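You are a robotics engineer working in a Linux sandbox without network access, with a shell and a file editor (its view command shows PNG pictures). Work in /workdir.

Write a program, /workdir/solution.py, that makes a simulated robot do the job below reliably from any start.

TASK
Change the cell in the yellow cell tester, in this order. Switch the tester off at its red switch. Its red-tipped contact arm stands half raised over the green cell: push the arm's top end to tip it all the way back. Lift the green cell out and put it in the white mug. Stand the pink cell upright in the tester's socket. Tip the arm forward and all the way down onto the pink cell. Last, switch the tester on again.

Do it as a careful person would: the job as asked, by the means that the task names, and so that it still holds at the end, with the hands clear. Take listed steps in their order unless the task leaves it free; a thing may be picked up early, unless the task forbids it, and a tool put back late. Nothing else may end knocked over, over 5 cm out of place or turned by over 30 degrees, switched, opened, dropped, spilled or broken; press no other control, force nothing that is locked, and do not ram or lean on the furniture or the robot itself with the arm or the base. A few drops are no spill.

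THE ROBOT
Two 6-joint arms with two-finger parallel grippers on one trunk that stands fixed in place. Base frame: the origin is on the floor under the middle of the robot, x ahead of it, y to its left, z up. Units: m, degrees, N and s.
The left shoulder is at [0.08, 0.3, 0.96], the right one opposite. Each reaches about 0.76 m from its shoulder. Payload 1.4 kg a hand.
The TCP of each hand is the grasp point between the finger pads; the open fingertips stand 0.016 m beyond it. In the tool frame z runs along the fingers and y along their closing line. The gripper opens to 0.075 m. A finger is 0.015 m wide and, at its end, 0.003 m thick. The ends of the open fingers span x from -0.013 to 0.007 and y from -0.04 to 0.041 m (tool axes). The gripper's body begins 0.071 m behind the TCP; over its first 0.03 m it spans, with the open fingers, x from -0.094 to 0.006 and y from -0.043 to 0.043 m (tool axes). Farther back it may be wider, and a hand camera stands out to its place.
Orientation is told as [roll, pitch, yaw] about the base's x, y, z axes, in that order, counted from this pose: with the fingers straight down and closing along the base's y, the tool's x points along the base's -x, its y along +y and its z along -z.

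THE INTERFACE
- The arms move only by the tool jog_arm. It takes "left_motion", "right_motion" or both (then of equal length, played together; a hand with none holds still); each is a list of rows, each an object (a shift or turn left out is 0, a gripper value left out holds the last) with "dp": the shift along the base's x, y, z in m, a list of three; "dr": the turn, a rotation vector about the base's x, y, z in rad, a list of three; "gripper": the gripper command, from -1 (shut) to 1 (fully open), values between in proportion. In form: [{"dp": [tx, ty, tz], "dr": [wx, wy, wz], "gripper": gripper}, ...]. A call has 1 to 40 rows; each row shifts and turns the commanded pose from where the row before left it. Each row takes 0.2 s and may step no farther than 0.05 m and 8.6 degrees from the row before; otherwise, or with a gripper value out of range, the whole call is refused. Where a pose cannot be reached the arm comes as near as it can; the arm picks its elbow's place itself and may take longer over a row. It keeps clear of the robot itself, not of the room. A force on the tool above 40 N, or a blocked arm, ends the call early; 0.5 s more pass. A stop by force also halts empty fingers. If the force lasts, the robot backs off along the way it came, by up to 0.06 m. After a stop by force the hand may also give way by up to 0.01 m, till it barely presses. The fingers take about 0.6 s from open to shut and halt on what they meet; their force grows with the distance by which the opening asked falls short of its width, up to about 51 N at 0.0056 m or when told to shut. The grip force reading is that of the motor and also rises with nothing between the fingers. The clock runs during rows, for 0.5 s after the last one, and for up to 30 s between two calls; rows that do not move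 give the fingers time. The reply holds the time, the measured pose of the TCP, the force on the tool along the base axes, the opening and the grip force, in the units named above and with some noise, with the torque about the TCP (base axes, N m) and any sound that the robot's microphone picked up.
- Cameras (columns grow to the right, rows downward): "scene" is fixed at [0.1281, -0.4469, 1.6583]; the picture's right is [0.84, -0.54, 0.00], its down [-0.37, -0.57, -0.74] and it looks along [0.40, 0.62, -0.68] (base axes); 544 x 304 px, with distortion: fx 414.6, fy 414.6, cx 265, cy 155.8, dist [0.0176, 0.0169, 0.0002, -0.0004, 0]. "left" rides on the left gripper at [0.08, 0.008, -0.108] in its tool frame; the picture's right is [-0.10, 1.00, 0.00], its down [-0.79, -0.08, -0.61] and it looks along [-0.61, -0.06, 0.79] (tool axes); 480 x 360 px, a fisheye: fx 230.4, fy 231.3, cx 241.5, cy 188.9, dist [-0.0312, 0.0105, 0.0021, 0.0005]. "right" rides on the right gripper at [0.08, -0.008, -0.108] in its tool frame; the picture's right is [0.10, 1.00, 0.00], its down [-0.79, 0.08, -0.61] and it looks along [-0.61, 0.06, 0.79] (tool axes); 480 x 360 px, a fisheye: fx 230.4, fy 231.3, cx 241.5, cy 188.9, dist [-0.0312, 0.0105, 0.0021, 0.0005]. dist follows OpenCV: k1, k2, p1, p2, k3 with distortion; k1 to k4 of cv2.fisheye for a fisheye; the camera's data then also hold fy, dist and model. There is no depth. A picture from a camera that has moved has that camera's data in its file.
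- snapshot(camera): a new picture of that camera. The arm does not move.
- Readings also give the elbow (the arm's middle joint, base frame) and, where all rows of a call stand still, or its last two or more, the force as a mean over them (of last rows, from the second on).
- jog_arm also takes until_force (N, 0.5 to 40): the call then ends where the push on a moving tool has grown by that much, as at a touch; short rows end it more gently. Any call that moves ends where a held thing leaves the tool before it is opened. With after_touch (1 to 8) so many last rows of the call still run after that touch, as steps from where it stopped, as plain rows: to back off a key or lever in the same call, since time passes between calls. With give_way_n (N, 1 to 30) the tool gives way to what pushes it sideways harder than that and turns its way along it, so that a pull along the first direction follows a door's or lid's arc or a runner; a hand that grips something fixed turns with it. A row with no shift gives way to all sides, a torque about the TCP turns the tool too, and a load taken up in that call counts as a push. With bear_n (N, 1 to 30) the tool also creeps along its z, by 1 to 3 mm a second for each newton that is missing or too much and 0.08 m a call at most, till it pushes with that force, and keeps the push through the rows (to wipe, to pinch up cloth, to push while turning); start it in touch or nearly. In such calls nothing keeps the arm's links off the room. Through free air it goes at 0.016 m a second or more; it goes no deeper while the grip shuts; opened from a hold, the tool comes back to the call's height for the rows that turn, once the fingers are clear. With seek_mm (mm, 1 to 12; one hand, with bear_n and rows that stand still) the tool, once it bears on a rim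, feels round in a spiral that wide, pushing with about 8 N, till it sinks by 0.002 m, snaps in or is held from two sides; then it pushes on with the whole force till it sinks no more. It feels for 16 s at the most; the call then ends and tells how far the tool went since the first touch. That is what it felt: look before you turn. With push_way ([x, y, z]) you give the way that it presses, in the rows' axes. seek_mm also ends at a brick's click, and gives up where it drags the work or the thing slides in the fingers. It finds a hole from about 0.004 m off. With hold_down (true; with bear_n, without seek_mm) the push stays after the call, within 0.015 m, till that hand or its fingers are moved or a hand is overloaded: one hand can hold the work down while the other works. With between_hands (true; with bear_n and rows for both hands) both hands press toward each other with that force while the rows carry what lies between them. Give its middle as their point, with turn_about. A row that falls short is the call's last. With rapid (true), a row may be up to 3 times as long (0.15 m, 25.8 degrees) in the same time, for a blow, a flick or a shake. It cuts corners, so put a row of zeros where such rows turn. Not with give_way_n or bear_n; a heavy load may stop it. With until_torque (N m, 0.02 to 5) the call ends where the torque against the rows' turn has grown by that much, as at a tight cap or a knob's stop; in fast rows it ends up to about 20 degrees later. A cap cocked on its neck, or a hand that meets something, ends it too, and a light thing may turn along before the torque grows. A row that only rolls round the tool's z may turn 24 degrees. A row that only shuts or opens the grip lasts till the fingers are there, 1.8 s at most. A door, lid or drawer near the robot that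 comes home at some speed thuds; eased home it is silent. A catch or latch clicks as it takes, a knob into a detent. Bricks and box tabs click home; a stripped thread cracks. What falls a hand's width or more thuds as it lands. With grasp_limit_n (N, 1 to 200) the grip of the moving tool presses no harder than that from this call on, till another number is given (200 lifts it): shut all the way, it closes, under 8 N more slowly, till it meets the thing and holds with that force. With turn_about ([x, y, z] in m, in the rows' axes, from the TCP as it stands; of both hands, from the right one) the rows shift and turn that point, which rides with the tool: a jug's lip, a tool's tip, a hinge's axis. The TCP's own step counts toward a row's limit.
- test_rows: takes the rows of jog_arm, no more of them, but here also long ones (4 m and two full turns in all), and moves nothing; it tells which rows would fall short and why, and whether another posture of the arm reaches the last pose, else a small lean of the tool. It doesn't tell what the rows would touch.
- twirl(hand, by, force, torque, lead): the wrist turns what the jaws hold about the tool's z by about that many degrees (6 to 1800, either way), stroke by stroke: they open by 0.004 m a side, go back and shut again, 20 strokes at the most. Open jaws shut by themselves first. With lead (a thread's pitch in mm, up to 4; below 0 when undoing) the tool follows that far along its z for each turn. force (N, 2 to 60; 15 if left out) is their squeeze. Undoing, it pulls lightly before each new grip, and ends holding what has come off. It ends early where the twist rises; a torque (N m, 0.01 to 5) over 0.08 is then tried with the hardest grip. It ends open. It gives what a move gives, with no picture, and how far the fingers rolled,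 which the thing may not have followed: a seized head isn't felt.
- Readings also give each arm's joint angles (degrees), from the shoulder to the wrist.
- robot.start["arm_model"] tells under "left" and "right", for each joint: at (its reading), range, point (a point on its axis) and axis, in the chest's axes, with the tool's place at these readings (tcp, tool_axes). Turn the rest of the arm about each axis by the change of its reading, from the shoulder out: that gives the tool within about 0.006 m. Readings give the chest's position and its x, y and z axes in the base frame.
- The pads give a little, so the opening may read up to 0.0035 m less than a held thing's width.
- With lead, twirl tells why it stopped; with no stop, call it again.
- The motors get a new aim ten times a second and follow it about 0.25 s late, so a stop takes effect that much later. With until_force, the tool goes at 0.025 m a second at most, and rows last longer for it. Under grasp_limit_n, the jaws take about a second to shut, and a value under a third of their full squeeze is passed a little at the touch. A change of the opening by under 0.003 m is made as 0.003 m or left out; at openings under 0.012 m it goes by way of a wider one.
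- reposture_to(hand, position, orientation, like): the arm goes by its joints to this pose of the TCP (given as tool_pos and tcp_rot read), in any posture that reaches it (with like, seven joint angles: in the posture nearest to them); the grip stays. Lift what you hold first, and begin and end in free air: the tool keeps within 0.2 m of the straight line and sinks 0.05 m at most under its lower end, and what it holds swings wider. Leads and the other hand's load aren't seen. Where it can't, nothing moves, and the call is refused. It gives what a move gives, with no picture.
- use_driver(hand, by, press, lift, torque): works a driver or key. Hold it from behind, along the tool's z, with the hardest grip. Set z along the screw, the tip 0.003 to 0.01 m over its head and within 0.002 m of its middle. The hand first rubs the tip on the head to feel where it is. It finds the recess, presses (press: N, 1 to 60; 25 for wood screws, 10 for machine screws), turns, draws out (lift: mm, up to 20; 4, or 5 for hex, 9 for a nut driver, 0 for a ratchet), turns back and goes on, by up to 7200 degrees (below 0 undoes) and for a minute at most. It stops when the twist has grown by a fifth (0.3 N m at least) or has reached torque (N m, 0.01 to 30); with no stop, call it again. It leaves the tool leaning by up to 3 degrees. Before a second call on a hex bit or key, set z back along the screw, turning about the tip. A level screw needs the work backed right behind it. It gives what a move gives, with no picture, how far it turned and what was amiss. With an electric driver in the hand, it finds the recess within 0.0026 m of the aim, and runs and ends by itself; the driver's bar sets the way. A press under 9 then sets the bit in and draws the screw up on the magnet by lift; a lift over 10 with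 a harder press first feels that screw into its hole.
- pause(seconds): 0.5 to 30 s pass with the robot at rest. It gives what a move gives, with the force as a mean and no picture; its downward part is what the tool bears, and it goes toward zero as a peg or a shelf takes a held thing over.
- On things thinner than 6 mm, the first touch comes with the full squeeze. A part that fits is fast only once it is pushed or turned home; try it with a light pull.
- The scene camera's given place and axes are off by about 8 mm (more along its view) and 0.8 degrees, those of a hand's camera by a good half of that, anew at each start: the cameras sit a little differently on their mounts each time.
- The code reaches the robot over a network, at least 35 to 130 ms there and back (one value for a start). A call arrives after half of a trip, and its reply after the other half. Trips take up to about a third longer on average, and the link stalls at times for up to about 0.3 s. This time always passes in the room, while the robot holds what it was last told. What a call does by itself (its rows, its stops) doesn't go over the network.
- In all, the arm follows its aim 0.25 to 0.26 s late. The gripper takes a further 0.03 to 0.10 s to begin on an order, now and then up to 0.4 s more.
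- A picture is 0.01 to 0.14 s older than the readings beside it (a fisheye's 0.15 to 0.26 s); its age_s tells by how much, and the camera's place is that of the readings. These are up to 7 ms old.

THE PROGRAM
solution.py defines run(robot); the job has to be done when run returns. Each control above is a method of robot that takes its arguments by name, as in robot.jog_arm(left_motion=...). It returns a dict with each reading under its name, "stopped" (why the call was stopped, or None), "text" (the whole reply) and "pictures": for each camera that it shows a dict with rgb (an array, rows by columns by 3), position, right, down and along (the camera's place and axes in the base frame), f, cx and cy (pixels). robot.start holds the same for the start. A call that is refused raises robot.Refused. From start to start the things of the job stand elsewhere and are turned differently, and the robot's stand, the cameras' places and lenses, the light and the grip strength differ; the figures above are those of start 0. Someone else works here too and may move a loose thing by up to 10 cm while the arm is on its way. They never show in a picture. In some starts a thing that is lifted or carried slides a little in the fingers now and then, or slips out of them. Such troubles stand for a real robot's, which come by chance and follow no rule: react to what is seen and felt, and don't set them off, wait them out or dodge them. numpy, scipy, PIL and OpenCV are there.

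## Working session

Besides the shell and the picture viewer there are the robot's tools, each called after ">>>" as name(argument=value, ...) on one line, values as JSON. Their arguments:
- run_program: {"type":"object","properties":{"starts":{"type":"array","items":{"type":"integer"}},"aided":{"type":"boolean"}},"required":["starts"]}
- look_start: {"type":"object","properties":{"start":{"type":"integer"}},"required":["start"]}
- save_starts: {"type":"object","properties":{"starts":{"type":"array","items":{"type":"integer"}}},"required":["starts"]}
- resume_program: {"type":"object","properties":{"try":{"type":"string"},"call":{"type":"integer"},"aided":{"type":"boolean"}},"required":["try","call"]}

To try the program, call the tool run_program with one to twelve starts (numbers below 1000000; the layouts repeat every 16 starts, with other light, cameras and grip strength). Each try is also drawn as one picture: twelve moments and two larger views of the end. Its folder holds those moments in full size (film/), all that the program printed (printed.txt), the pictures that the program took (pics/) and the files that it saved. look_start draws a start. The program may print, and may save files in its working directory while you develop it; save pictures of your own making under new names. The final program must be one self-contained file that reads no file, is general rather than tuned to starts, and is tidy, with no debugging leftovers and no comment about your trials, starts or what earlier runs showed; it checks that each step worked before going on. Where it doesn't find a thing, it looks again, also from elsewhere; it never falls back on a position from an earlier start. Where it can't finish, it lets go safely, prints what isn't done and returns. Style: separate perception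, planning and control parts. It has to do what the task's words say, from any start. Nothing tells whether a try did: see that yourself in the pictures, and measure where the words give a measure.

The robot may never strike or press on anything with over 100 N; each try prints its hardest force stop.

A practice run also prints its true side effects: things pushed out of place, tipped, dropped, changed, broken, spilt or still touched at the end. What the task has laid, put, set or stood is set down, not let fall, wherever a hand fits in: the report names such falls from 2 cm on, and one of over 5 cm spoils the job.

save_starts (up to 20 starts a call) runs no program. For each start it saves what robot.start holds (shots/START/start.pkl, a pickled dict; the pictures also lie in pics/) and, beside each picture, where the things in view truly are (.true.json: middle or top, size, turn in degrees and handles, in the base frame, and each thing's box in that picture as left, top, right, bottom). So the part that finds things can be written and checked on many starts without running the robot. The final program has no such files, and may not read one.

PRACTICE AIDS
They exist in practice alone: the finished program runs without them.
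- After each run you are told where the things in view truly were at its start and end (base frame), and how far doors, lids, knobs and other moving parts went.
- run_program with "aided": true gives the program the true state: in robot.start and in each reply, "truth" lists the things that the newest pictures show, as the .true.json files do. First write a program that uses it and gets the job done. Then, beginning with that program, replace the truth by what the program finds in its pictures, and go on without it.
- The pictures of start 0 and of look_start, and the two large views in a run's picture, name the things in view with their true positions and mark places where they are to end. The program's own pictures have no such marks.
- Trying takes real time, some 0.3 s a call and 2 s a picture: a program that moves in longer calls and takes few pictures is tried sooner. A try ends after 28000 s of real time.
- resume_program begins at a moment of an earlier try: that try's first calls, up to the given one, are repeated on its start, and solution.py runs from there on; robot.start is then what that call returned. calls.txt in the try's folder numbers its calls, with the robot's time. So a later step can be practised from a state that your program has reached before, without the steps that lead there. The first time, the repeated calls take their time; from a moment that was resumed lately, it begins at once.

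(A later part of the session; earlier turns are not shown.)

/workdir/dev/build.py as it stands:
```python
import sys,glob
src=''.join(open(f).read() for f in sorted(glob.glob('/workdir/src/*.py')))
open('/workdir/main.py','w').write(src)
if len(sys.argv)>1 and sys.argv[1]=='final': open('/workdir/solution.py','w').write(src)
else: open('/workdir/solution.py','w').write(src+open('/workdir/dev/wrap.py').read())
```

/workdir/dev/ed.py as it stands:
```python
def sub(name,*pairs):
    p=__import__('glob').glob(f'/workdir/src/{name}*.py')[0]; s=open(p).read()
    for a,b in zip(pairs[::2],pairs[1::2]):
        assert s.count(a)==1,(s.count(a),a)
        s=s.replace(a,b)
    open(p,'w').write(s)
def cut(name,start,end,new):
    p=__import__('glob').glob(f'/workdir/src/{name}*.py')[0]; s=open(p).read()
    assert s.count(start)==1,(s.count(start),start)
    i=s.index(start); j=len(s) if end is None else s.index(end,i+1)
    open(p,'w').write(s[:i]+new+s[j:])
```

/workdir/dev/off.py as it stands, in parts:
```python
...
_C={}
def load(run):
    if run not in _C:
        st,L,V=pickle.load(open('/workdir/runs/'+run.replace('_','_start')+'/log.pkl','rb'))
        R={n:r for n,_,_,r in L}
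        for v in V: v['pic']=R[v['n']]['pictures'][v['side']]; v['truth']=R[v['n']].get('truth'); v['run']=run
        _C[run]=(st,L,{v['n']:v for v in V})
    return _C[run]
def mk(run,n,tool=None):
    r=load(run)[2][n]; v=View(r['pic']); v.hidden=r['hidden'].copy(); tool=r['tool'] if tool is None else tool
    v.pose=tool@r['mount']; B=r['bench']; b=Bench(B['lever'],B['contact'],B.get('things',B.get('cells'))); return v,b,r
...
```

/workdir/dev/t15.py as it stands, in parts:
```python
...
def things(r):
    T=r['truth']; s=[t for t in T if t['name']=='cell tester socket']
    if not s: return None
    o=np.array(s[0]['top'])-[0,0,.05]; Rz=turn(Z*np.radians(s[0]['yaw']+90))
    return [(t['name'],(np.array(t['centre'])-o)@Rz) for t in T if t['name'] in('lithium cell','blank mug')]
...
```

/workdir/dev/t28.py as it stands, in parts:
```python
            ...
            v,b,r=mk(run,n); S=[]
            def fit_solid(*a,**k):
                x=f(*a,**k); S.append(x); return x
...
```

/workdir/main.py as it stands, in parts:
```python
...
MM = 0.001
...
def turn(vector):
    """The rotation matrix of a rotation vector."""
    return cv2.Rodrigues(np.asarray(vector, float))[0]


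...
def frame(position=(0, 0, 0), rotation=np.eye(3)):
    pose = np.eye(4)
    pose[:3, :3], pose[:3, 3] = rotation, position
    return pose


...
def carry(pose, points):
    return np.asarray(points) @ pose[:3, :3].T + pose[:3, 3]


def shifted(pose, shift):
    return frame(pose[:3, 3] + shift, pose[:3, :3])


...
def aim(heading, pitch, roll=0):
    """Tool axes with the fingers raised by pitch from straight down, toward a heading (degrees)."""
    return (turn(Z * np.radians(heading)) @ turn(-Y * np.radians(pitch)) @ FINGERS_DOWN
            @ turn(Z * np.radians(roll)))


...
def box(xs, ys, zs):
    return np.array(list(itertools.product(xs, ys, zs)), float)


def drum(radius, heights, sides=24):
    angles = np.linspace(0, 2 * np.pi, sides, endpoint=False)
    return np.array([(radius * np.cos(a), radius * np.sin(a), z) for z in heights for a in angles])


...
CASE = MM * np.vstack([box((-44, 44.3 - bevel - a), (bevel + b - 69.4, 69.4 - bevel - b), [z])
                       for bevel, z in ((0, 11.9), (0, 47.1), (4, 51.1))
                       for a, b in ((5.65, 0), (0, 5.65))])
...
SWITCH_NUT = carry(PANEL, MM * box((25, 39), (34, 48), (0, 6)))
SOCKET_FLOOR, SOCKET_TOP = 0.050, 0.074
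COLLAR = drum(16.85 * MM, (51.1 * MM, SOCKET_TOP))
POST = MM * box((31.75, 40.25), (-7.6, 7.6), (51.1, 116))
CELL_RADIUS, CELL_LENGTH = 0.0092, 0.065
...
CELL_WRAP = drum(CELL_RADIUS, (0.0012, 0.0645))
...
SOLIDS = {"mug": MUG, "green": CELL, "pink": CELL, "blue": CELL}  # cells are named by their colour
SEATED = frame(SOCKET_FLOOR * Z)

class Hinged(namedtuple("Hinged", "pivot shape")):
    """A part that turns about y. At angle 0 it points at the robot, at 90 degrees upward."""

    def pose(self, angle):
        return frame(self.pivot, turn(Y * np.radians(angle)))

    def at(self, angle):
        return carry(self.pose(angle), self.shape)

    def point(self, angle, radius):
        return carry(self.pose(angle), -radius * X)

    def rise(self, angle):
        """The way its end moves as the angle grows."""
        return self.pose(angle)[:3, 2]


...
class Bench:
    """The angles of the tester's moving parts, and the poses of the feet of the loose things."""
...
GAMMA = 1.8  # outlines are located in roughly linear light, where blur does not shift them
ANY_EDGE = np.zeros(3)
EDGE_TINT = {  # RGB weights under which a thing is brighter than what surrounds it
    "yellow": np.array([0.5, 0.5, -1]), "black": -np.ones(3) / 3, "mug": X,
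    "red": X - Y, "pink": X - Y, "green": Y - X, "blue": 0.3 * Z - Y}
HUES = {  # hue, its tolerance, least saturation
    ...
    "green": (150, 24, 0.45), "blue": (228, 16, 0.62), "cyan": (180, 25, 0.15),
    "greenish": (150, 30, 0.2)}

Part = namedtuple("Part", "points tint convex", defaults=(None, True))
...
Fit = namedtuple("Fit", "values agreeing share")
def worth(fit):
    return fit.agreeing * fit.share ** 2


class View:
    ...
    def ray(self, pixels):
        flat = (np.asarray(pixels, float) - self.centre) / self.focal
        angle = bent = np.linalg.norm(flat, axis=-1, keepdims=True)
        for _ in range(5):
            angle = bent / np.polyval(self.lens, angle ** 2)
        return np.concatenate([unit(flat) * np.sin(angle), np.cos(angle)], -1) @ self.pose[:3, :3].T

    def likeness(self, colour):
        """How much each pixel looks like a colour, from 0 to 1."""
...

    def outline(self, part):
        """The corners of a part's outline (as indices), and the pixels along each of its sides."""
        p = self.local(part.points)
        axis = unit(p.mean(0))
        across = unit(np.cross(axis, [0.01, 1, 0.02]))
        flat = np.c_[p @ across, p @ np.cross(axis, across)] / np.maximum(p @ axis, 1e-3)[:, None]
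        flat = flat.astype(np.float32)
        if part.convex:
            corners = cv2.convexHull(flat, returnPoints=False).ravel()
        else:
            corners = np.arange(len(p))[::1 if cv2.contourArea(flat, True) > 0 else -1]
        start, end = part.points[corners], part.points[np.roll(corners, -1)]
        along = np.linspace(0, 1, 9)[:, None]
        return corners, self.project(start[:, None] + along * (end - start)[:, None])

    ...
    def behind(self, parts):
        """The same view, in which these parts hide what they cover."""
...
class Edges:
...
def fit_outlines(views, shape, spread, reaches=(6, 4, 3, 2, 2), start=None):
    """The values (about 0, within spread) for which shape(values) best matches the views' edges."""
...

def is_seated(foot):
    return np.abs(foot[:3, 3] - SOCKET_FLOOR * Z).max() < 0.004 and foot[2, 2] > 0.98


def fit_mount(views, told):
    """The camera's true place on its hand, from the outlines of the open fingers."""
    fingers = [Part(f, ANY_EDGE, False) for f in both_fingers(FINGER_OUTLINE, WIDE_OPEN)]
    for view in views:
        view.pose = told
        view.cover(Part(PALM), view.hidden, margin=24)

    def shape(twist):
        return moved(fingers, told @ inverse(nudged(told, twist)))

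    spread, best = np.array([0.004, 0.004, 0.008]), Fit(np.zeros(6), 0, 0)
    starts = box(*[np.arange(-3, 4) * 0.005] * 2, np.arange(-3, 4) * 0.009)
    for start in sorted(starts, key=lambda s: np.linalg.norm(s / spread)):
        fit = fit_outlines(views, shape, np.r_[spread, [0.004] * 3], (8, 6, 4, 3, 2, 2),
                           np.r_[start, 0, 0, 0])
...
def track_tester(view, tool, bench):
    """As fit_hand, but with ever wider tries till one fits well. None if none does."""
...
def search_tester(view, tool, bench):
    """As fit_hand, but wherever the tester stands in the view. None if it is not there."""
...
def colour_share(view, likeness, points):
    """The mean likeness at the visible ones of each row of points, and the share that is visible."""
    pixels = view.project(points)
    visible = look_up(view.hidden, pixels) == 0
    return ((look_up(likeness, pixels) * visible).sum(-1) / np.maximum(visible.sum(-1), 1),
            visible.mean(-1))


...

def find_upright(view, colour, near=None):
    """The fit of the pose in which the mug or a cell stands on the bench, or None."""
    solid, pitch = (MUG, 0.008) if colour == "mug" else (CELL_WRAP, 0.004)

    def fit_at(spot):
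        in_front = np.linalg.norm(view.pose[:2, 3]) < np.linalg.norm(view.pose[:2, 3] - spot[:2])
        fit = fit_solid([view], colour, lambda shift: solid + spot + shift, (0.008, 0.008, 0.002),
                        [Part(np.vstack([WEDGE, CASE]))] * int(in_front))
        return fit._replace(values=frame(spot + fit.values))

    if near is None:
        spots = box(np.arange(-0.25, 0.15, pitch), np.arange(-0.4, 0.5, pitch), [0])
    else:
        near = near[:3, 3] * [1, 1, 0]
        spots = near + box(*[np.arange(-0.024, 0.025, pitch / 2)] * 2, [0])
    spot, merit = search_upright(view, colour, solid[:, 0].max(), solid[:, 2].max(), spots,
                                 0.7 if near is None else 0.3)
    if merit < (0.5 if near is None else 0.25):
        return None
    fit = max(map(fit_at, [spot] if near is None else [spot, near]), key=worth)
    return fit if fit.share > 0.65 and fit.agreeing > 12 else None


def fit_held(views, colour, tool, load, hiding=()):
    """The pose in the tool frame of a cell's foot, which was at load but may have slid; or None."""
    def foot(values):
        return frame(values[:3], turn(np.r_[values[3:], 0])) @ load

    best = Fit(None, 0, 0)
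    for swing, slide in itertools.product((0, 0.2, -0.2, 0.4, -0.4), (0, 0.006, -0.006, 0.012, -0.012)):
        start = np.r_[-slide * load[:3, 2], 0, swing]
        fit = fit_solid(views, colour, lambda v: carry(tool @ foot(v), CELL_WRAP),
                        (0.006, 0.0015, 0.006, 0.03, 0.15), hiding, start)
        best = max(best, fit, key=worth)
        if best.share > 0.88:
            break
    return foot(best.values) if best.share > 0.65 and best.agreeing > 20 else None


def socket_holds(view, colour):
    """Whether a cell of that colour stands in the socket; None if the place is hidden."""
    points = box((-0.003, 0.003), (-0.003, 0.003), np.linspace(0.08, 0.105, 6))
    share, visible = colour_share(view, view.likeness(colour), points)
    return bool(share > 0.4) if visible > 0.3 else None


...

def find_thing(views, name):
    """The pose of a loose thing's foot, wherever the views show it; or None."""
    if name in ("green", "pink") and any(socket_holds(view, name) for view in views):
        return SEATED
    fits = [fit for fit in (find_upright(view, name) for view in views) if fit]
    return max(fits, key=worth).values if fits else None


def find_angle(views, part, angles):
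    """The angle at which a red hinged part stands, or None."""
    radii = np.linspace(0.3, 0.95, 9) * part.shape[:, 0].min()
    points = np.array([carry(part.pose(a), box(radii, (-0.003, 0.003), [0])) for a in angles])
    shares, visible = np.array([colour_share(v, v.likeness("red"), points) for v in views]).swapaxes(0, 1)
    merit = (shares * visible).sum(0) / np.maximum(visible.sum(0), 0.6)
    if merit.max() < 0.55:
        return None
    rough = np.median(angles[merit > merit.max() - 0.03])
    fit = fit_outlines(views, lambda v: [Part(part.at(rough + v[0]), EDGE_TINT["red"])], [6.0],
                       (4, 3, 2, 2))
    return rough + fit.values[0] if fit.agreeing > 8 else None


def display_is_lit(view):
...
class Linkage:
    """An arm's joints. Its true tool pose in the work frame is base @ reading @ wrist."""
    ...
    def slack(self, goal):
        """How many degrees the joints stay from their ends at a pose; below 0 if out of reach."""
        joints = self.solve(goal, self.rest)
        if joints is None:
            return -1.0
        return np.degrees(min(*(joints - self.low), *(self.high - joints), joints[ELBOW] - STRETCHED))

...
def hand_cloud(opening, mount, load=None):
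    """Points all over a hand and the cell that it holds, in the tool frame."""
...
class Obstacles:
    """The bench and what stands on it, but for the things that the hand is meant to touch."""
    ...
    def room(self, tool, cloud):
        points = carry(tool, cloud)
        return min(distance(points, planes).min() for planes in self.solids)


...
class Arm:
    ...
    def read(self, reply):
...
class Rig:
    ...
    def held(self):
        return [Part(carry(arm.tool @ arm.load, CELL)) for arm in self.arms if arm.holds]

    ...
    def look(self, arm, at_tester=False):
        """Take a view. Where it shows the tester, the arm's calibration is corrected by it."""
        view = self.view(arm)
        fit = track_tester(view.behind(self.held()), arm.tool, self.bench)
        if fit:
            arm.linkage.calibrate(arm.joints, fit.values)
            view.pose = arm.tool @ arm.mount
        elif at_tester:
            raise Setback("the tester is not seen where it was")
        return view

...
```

```bash
cd /workdir && python3 - <<'EOF'
exec(open('dev/ed.py').read())
sub('b_','''ANY_EDGE = np.zeros(3)
''','''ANY_EDGE = np.zeros(3)
''','''    "yellow": np.array([0.5, 0.5, -1]), "black": -np.ones(3) / 3, "mug": X,
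    "red": X - Y, "pink": X - Y, "green": Y - X, "blue": 0.3 * Z - Y}''','''    "yellow": np.array([0.5, 0.5, -1]), "black": -np.ones(3) / 3, "white": np.ones(3) / 3,
    "red": X - Y, "pink": X - Y, "green": Y - X}''',
'''    def outline(self, part):''','''    def only(self, colour):
        """The same view, white where it shows a colour and black elsewhere."""
        view = copy.copy(self)
        view.light = cv2.GaussianBlur(np.dstack([60 * self.likeness(colour)] * 3), (0, 0), 0.8)
        return view

    def outline(self, part):''')
cut('b_','def fit_solid(','def find_upright','''def fit_solid(views, colour, placed, spread, hiding=(), start=None):
    """Fit the solid placed(values): first to the patch of its colour, then closely to any edge."""
    def shape(tint):
        return lambda values: [*hiding, Part(placed(values), tint)]

    rough = fit_outlines([view.only(colour) for view in views], shape(EDGE_TINT["white"]), spread,
                         (7, 5, 3), start)
    fine = fit_outlines(views, shape(ANY_EDGE), spread, (1.5, 1.5), rough.values)
    return fine._replace(share=min(fine.share, 0.5 + rough.share))


''')
sub('e_','''        fit = track_tester(view.behind(self.held()), arm.tool, self.bench)''','''        camera = view.pose[:2, 3]
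        in_front = [Part(carry(foot, SOLIDS[name])) for name, foot in self.bench.things.items()
                    if np.linalg.norm(foot[:2, 3] - camera) < np.linalg.norm(camera) - 0.03]
        fit = track_tester(view.behind(self.held() + in_front), arm.tool, self.bench)''')
EOF
python3 dev/build.py
cat > dev/t29.py <<'EOF'
exec(open('/workdir/dev/off.py').read())
st,L,V=load('011_20012'); mount=V[10]['mount'] if 10 in V else list(V.values())[0]['mount']
K={s:Linkage(st,s) for s in('left','right')}
for s in K: K[s].base=frame((-.63,.03,-.86))
bench=Bench(23,100,{'mug':frame((-.015,-.129,0)),'blue':frame((-.08,.19,0))})
ob=Obstacles(bench,[]); cloud=hand_cloud(.034,mount)
def ok(s,T,floor=-.001):
    return min(ob.room(T,cloud)-floor,ob.room(shifted(T,.03*Z),cloud)-.003)>0 and K[s].slack(T)>2 and K[s].slack(shifted(T,.03*Z))>2
def row(pos,z,p,roll):
    return ''.join({(0,0):'.',(1,0):'L',(0,1):'R',(1,1):'B'}[tuple(int(ok(s,frame((*pos,z),aim(h,p,roll)))) for s in K)] for h in range(-180,180,10))
print(' '*22+''.join('|' if h%90==0 else ' ' for h in range(-180,180,10)))
for pos in [(-.125,-.28),(-.125,-.18),(-.125,-.08),(-.135,.03),(-.125,.11),(-.125,.28),(-.125,.36),(-.06,.28),(-.06,-.28),(-.03,.12),(.01,.18)]:
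    print(f'{str(pos):16} lie0 ',row(pos,.019,20,0),row(pos,.019,40,0),'l180',row(pos,.019,30,180),'up180',row(pos,.056,50,180))
EOF
python3 dev/t29.py
```

```text
                      |        |        |        |        
(-0.125, -0.28)  lie0  .......RRRRRRRRRRRRRRRRRRRRRR....... .........RRRRRRRRRRRRRRRRRRR........ l180 .........RRRR...........RRRR........ up180 ..........RRR...........RRR.........
(-0.125, -0.18)  lie0  .........RRRRRRRRRRRRRRRRRRRRR...... ...........RRRRRRRRRRRRRRRRRR....... l180 ..........RRRR...........RRRR....... up180 ...........RRR...........RRR........
(-0.125, -0.08)  lie0  ............RRRRRRRRRRRRRRRRRR...... ...........LBBBBBBRRRRRRRRRRR....... l180 ............RRR...........RRR....... up180 .............RR...........RRR.......
(-0.135, 0.03)   lie0  ............LLLLLLLRRRRRR........... .........LLLLLLBBBBBBBRRRRRRR....... l180 .......LLL....RR.....LL....RR....... up180 ........L......R.....L......R.......
(-0.125, 0.11)   lie0  ........LLLLLLLLLLLLLLLL............ ........LLLLLLLLLLBBBBBBRRR......... l180 .....................LLL............ up180 ................R....LLL............
(-0.125, 0.28)   lie0  .......LLLLLLLLLLLLLLLLLLLLLL....... .........LLLLLLLLLLLLLLLLLL......... l180 ........LLLLL..........LLLL......... up180 .........LLLL..........LLL..........
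(-0.125, 0.36)   lie0  ........LLLLLLLLLLLLLLLLLLLLLL...... ..........LLLLLLLLLLLLLLLLLL........ l180 .........LLLLL..........LLLL........ up180 ..........LLLL..........LLL.........
(-0.06, 0.28)    lie0  ............LLLLLLLLLLLL............ ..........LLLLLLLLLLLLLLLL.......... l180 ..........LL........................ up180 ...........L........................
(-0.06, -0.28)   lie0  ............RRRRRRRRRRRRR........... ...........RRRRRRRRRRRRRRR.......... l180 ...........RR...........RR.......... up180 ...........RR...........RR..........
(-0.03, 0.12)    lie0  .................................... ...........LLLLLLLLLL............... l180 .................................... up180 ....................................
(0.01, 0.18)     lie0  .................................... .............LLLLLLLL............... l180 .................................... up180 ....................................
```

```bash
cd /workdir && python3 - <<'EOF'
exec(open('dev/ed.py').read())
sub('a_','''SOCKET_FLOOR, SOCKET_TOP = 0.050, 0.074
COLLAR = drum(16.85 * MM, (51.1 * MM, SOCKET_TOP))''','''CASE_TOP, SOCKET_FLOOR, SOCKET_TOP = 0.0511, 0.050, 0.074
COLLAR = drum(16.85 * MM, (CASE_TOP, SOCKET_TOP))''',
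'''class Hinged(''','''def is_seated(foot):
    return np.abs(foot[:3, 3] - SOCKET_FLOOR * Z).max() < 0.004 and foot[2, 2] > 0.98


def is_lying(foot):
    return foot[2, 2] < 0.5


def lying(middle, heading):
    """The foot of a cell that lies with its top toward a heading (radians)."""
    return frame(middle, turn(Z * heading) @ turn(Y * np.pi / 2)) @ frame(-CELL_LENGTH / 2 * Z)


def end_for_end(foot):
    return foot @ frame(CELL_LENGTH * Z, turn(X * np.pi))


class Hinged(''')
sub('b_','''def is_seated(foot):
    return np.abs(foot[:3, 3] - SOCKET_FLOOR * Z).max() < 0.004 and foot[2, 2] > 0.98


''','','''    "greenish": (150, 30, 0.2)}''','''    "greenish": (150, 30, 0.2), "mat": (208, 16, 0.2)}
WORKSPACE = np.array([(-0.25, -0.4), (0.15, 0.5)])  # where things are looked for''',
'''        spots = box(np.arange(-0.25, 0.15, pitch), np.arange(-0.4, 0.5, pitch), [0])''',
'''        spots = box(*[np.arange(low, high, pitch) for low, high in WORKSPACE.T], [0])''',
'''def fit_held(''','''def find_lying(view, colour, near=None):
    """The fit of the pose in which a fallen cell lies on the bench or on the tester, or None."""
    patches = ((view.likeness(colour) > 0.5) & (view.hidden == 0)).astype(np.uint8)
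    _, _, stats, centres = cv2.connectedComponentsWithStats(patches)
    camera, best = view.pose[:3, 3], Fit(None, 0, 0)
    supports = ((0, *WORKSPACE), (CASE_TOP, CASE.min(0)[:2], CASE.max(0)[:2]))
    headings = np.arange(6) * np.pi / 6 if near is None else [np.arctan2(near[1, 2], near[0, 2])]
    for centre, (level, low, high) in itertools.product(centres[1:][stats[1:, -1] > 50], supports):
        sight = view.ray(centre)
        middle = camera + sight * (level + CELL_RADIUS - camera[2]) / min(sight[2], -1e-3)
        if (middle[:2] < low).any() or (middle[:2] > high).any():
            continue
        for heading in headings:
            def foot(values):
                return lying(middle + values[:3], heading + values[3])

            fit = fit_solid([view], colour, lambda v: carry(foot(v), CELL_WRAP), (0.01, 0.01, 0.002, 0.3))
            best = max(best, fit._replace(values=foot(fit.values)), key=worth)
    return best if best.share > 0.7 and best.agreeing > 12 else None


def fit_held(''')
cut('b_','def find_thing(','def find_angle','''def find_thing(views, name):
    """The pose of a loose thing's foot, wherever the views show it; or None."""
    handled = name in ("green", "pink")
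    if handled and any(socket_holds(view, name) for view in views):
        return SEATED

    def merit(fit):
        axis = carry(fit.values, np.linspace(0.1, 0.9, 9)[:, None] * CELL_LENGTH * Z)
        return worth(fit) * sum(np.prod(colour_share(v, v.likeness(name), axis)) for v in views)

    fits = [find(view, name) for view in views for find in (find_upright, find_lying)[:1 + handled]]
    return max(filter(None, fits), key=merit, default=Fit(None, 0, 0)).values


def bare_spots(views):
    """The spots on the front strip of the bench round which the views show nothing but its mat."""
    spots = box((-0.125, -0.1), np.arange(-0.36, 0.37, 0.04), [0])
    patches = spots[:, None] + np.vstack([drum(radius, [0], 20) for radius in (0.008, 0.02, 0.032)])
    return spots[np.max([np.prod(colour_share(v, v.likeness("mat"), patches), 0) for v in views], 0) > 0.95]


''')
EOF
python3 dev/build.py
cat > dev/t30.py <<'EOF'
exec(open('/workdir/dev/off.py').read())
import os,re
def views_at(run,ns):
    out=[]
    for n in ns:
        v,b,r=mk(run,n); x=search_tester(v,r['tool'],Bench(things={'green':SEATED}))
        if x: v.pose=x.values@r['mount']; out.append(v)
    return out
for run,ns,c in (('013_1',(32,42),'pink'),('013_2',(32,42),'pink'),('013_0',(30,40),'pink'),('012_5',(42,52),'green'),('012_1',(41,51),'green')):
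    V=load(run)[2]; ns=[max(n for n in V if V[n]['side']==s) for s in('left','right')]
    vs=views_at(run,ns); t=time.time(); f=find_thing(vs,c); t=time.time()-t
    print(run,None if f is None else (carry(f,.0325*Z)*1e3,f[:3,2]),round(t,1),[[x and (x.agreeing,round(x.share,2)) for x in (find_upright(v,c),find_lying(v,c))] for v in vs])
    print('  bare',[tuple(int(x) for x in s[:2]*1e3) for s in bare_spots(vs) if s[0]<-.11])
for d in sorted(os.listdir('runs')):
    if d[:3] not in('010','011'): continue
    run=d.replace('_start','_'); V=load(run)[2]; ns=sorted(V)[:2]
    if len(V)<5: continue
    vs=views_at(run,ns); t=time.time(); f=find_thing(vs,'pink'); t=time.time()-t
    print(run,'lying!!' if is_lying(f) else '',round(t,1),[[x and (x.agreeing,round(x.share,2)) for x in (find_upright(v,'pink'),find_lying(v,'pink'))] for v in vs],'green',[x and (x.agreeing,round(x.share,2)) for v in vs for x in (find_upright(v,'green'),find_lying(v,'green')) if x],len(bare_spots(vs))); _C.clear()
EOF
python3 dev/t30.py | sed 's/  */ /g; s/np.float64//g; s/array//g; s/(-125, //g'
```

```text
013_1 (([ 16.7, 181.3, 9.3]), ([-0.8, 0.6, 0. ])) 0.4 [[None, (14, 0.74)], [None, None]]
 bare [-360), -320), -280), -240), -200), -120), -80), -40), 0), 39), 79), 119), 159), 199), 239), 279), 319), 359)]
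013_2 (([-133.8, 54.8, 9.1]), ([0.1, 1. , 0. ])) 0.3 [[None, (17, 0.71)], [None, None]]
 bare [-360), -320), -280), -240), -120), -80), -40), 0), 119), 159), 199), 239), 279), 319), 359)]
013_0 None 0.3 [[None, None], [None, None]]
 bare [-360), -320), -280), -240), -200), -120), -80), -40), 0), 39), 79), 119), 159), 199), 239), 279), 319), 359)]
012_5 None 0.6 [[None, None], [None, None]]
 bare [-360), -320), -280), -240), -200), -120), -80), -40), 0), 39), 79), 119), 159), 199), 239), 279), 319), 359)]
012_1 None 0.4 [[None, None], [None, None]]
 bare [-360), -320), -280), -240), -200), -120), -80), -40), 0), 39), 79), 119), 159), 199), 239), 279), 319), 359)]
010_1000 0.4 [[(21, 0.83), None], [(14, 0.88), None]] green [] 28
010_10009 0.4 [[(25, 0.86), (21, 0.81)], [(20, 1.0), None]] green [] 24
010_11010 0.2 [[(21, 0.81), (17, 0.81)]] green [(14, 0.74)] 23
010_12011 0.5 [[(24, 0.86), (22, 0.92)], [(17, 0.94), None]] green [] 27
010_2001 0.4 [[(23, 0.96), (13, 0.72)], [None, None]] green [] 28
010_5004 0.4 [[(25, 0.89), (18, 0.72)], [(16, 0.94), None]] green [] 27
010_6005 0.4 [[(22, 0.81), (18, 0.82)], [(14, 0.93), None]] green [] 28
010_7006 0.5 [[(26, 0.93), (18, 0.75)], [(18, 0.94), None]] green [] 26
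010_8007 0.4 [[(24, 0.92), (16, 0.76)], [(16, 1.0), None]] green [] 29
010_9008 0.4 [[(27, 0.93), (20, 0.74)], [(19, 1.0), None]] green [] 27
011_20012 0.4 [[(21, 0.78), None], [None, None]] green [] 28
011_21013 0.4 [[(22, 0.81), (18, 0.82)], [None, None]] green [] 28
011_22014 0.4 [[(26, 0.93), (18, 0.72)], [(17, 0.91), None]] green [] 26
011_23015 0.4 [[(23, 0.92), None], [(13, 0.76), None]] green [] 28
011_24016 0.4 [[(27, 0.93), (21, 0.78)], [(19, 1.0), None]] green [] 25
011_25017 0.5 [[(24, 0.86), (18, 0.72)], [(21, 1.0), None]] green [] 25
011_26018 0.4 [[(22, 0.85), (18, 0.86)], [(23, 1.0), None]] green [] 27
011_27019 0.5 [[(21, 0.78), (20, 0.83)], [(18, 1.0), None]] green [] 27
011_28020 0.4 [[(28, 0.97), (20, 0.74)], [(18, 1.0), None]] green [] 24
011_29021 0.5 [[(25, 0.93), (18, 0.78)], [(13, 0.81), None]] green [] 28
011_3002 0.4 [[(25, 0.86), (20, 0.8)], [None, None]] green [] 26
011_4003 0.4 [[(21, 0.91), None], [None, None]] green [] 28
```

```bash
cd /workdir && wc -l src/*.py dev/src_011/*.py && cat src/a_model.py
```

```text
   199 src/a_model.py
   451 src/b_perception.py
   215 src/c_planning.py
   138 src/d_control.py
   210 src/e_rig.py
   301 src/f_task.py
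   182 dev/src_011/a_model.py
   411 dev/src_011/b_perception.py
   215 dev/src_011/c_planning.py
   138 dev/src_011/d_control.py
   207 dev/src_011/e_rig.py
   301 dev/src_011/f_task.py
  2968 total
"""Change the cell in the yellow cell tester.

The hand cameras find the tester, the cells and the mug by fitting their outlines. Every picture
of the tester also tells where the hand truly is, which corrects the arm's own readings. All
planning is done in the work frame: its origin lies on the bench under the tester's socket, x
points to the tester's back, z up. Lengths are in metres.
"""
import copy
import itertools
from collections import namedtuple
from dataclasses import dataclass, field

import cv2
import numpy as np
from scipy.spatial import ConvexHull
from scipy.spatial.transform import Rotation

# ------------------------------------------------------------------------------------ geometry

MM = 0.001
X, Y, Z = np.eye(3)
FINGERS_DOWN = np.diag([-1.0, 1.0, -1.0])


def unit(v):
    return v / (np.linalg.norm(v, axis=-1, keepdims=True) + 1e-12)


def turn(vector):
    """The rotation matrix of a rotation vector."""
    return cv2.Rodrigues(np.asarray(vector, float))[0]


def turn_vector(matrix):
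    return Rotation.from_matrix(matrix).as_rotvec()


def turn_onto(a, b):
    """The shortest rotation that takes direction a to direction b."""
    axis = np.cross(a, b)
    return turn(unit(axis) * np.arctan2(np.linalg.norm(axis), a @ b))


def squared_up(matrix):
    u, _, vt = np.linalg.svd(matrix)
    return u @ vt


def frame(position=(0, 0, 0), rotation=np.eye(3)):
    pose = np.eye(4)
    pose[:3, :3], pose[:3, 3] = rotation, position
    return pose


def inverse(pose):
    return frame(-pose[:3, :3].T @ pose[:3, 3], pose[:3, :3].T)


def carry(pose, points):
    return np.asarray(points) @ pose[:3, :3].T + pose[:3, 3]


def shifted(pose, shift):
    return frame(pose[:3, 3] + shift, pose[:3, :3])


def withdrawn(tool, length):
    """The tool pose, drawn back along its fingers."""
    return shifted(tool, -length * tool[:3, 2])


def nudged(pose, twist):
    """The pose, shifted and turned a little in its own axes."""
    return pose @ frame(twist[:3], turn(twist[3:]))


def pose_gap(goal, pose):
    return np.r_[goal[:3, 3] - pose[:3, 3], turn_vector(goal[:3, :3] @ pose[:3, :3].T)]


def aim(heading, pitch, roll=0):
    """Tool axes with the fingers raised by pitch from straight down, toward a heading (degrees)."""
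    return (turn(Z * np.radians(heading)) @ turn(-Y * np.radians(pitch)) @ FINGERS_DOWN
            @ turn(Z * np.radians(roll)))


def headed(rotation, heading):
    """Tool axes, swung about the vertical to a heading."""
    return turn(Z * (np.radians(heading) - np.arctan2(rotation[1, 2], rotation[0, 2]))) @ rotation


def box(xs, ys, zs):
    return np.array(list(itertools.product(xs, ys, zs)), float)


def drum(radius, heights, sides=24):
    angles = np.linspace(0, 2 * np.pi, sides, endpoint=False)
    return np.array([(radius * np.cos(a), radius * np.sin(a), z) for z in heights for a in angles])


# ------------------------------------------------------------------------- shapes of the things

PANEL = frame(MM * np.array([-91.25, 0, 16.7]), turn(-Y * np.pi / 4))
WEDGE = MM * np.array([(x, y, z) for y in (-69.9, 69.9)
                       for x, z in ((-91.25, 3.5), (-91.25, 16.7), (-45.05, 62.9), (-45.05, 3.5))])
CASE = MM * np.vstack([box((-44, 44.3 - bevel - a), (bevel + b - 69.4, 69.4 - bevel - b), [z])
                       for bevel, z in ((0, 11.9), (0, 47.1), (4, 51.1))
                       for a, b in ((5.65, 0), (0, 5.65))])
LABEL = carry(PANEL, MM * box((7.9, 57.6), (27.1, 54.8), [0.4]))
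DISPLAY = carry(PANEL, MM * box((19.8, 45.85), (-56.95, 11.05), (0, 0.65)))
SWITCH_NUT = carry(PANEL, MM * box((25, 39), (34, 48), (0, 6)))
CASE_TOP, SOCKET_FLOOR, SOCKET_TOP = 0.0511, 0.050, 0.074
COLLAR = drum(16.85 * MM, (CASE_TOP, SOCKET_TOP))
POST = MM * box((31.75, 40.25), (-7.6, 7.6), (51.1, 116))

CELL_RADIUS, CELL_LENGTH = 0.0092, 0.065
CELL = drum(CELL_RADIUS, (0, CELL_LENGTH))
CELL_WRAP = drum(CELL_RADIUS, (0.0012, 0.0645))
MUG_RADIUS, MUG_WALL, MUG_FLOOR, MUG_HEIGHT = 0.040, 0.005, 0.005, 0.096
MUG = drum(MUG_RADIUS, (0.005, MUG_HEIGHT), 36)
SOLIDS = {"mug": MUG, "green": CELL, "pink": CELL, "blue": CELL}  # cells are named by their colour
SEATED = frame(SOCKET_FLOOR * Z)


def is_seated(foot):
    return np.abs(foot[:3, 3] - SOCKET_FLOOR * Z).max() < 0.004 and foot[2, 2] > 0.98


def is_lying(foot):
    return foot[2, 2] < 0.5


def lying(middle, heading):
    """The foot of a cell that lies with its top toward a heading (radians)."""
    return frame(middle, turn(Z * heading) @ turn(Y * np.pi / 2)) @ frame(-CELL_LENGTH / 2 * Z)


def end_for_end(foot):
    return foot @ frame(CELL_LENGTH * Z, turn(X * np.pi))


class Hinged(namedtuple("Hinged", "pivot shape")):
    """A part that turns about y. At angle 0 it points at the robot, at 90 degrees upward."""

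    def pose(self, angle):
        return frame(self.pivot, turn(Y * np.radians(angle)))

    def at(self, angle):
        return carry(self.pose(angle), self.shape)

    def point(self, angle, radius):
        return carry(self.pose(angle), -radius * X)

    def rise(self, angle):
        """The way its end moves as the angle grows."""
        return self.pose(angle)[:3, 2]


LEVER = Hinged(MM * np.array([-68, 41, 39]), MM * box((-27.5, -8.3), (-5.6, 5.6), (-3, 3)))
LEVER_OFF, LEVER_ON = 23.0, 67.0
CONTACT = Hinged(MM * np.array([36, 0, 122]), MM * box((-66.2, 3.4), (-8.3, 8.3), (-1.5, 2.9)))
CONTACT_DOWN, CONTACT_BACK = 0.0, 100.0
HINGES = {"lever": (LEVER, LEVER_OFF, LEVER_ON), "contact": (CONTACT, CONTACT_DOWN, CONTACT_BACK)}

# The hand in the tool frame. A finger's y counts from its gripping face.
WIDE_OPEN = 0.075
FINGER_OUTLINE = MM * np.array([
    (-56.2, 2.6, -45), (-29.5, 0.9, -12), (-5.8, 0, 15.1), (7, 0, 15.1), (7, 2.7, 15.1),
    (7, 4.5, 6), (7, 6.1, -4), (7, 8.8, -15), (7, 14.4, -28), (7, 19.4, -40), (7, 23.4, -50),
    (7, 23.5, -70)])
FINGER_SECTIONS = MM * np.array([  # z, far x, thickness
    (-68, -80, 23.5), (-50, -61, 23.4), (-28, -43, 14.4), (-12, -29.5, 8.2), (16, -6, 2.8)])
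FINGER_NEAR = 0.007
FINGERTIP = np.array([0.0005, 0, 0.015])
PALM = MM * box((-94, 10), (-45, 45), (-101, -66))
MOTOR_AXIS, MOTOR_RADIUS, MOTOR_SPAN = -0.043 * X, 0.033, (-0.27, -0.1)
CAMERA_RADIUS = 0.022


def both_fingers(points, opening):
    finger = points + Y * opening / 2
    return finger, finger * [1, -1, 1]


def called(name):
    return name if name == "mug" else f"{name} cell"


@dataclass
class Bench:
    """The angles of the tester's moving parts, and the poses of the feet of the loose things."""
    lever: float = LEVER_ON
    contact: float = (CONTACT_DOWN + CONTACT_BACK) / 2
    things: dict = field(default_factory=dict)


class Setback(Exception):
    """Something did not go as planned; the step may be tried again."""
```

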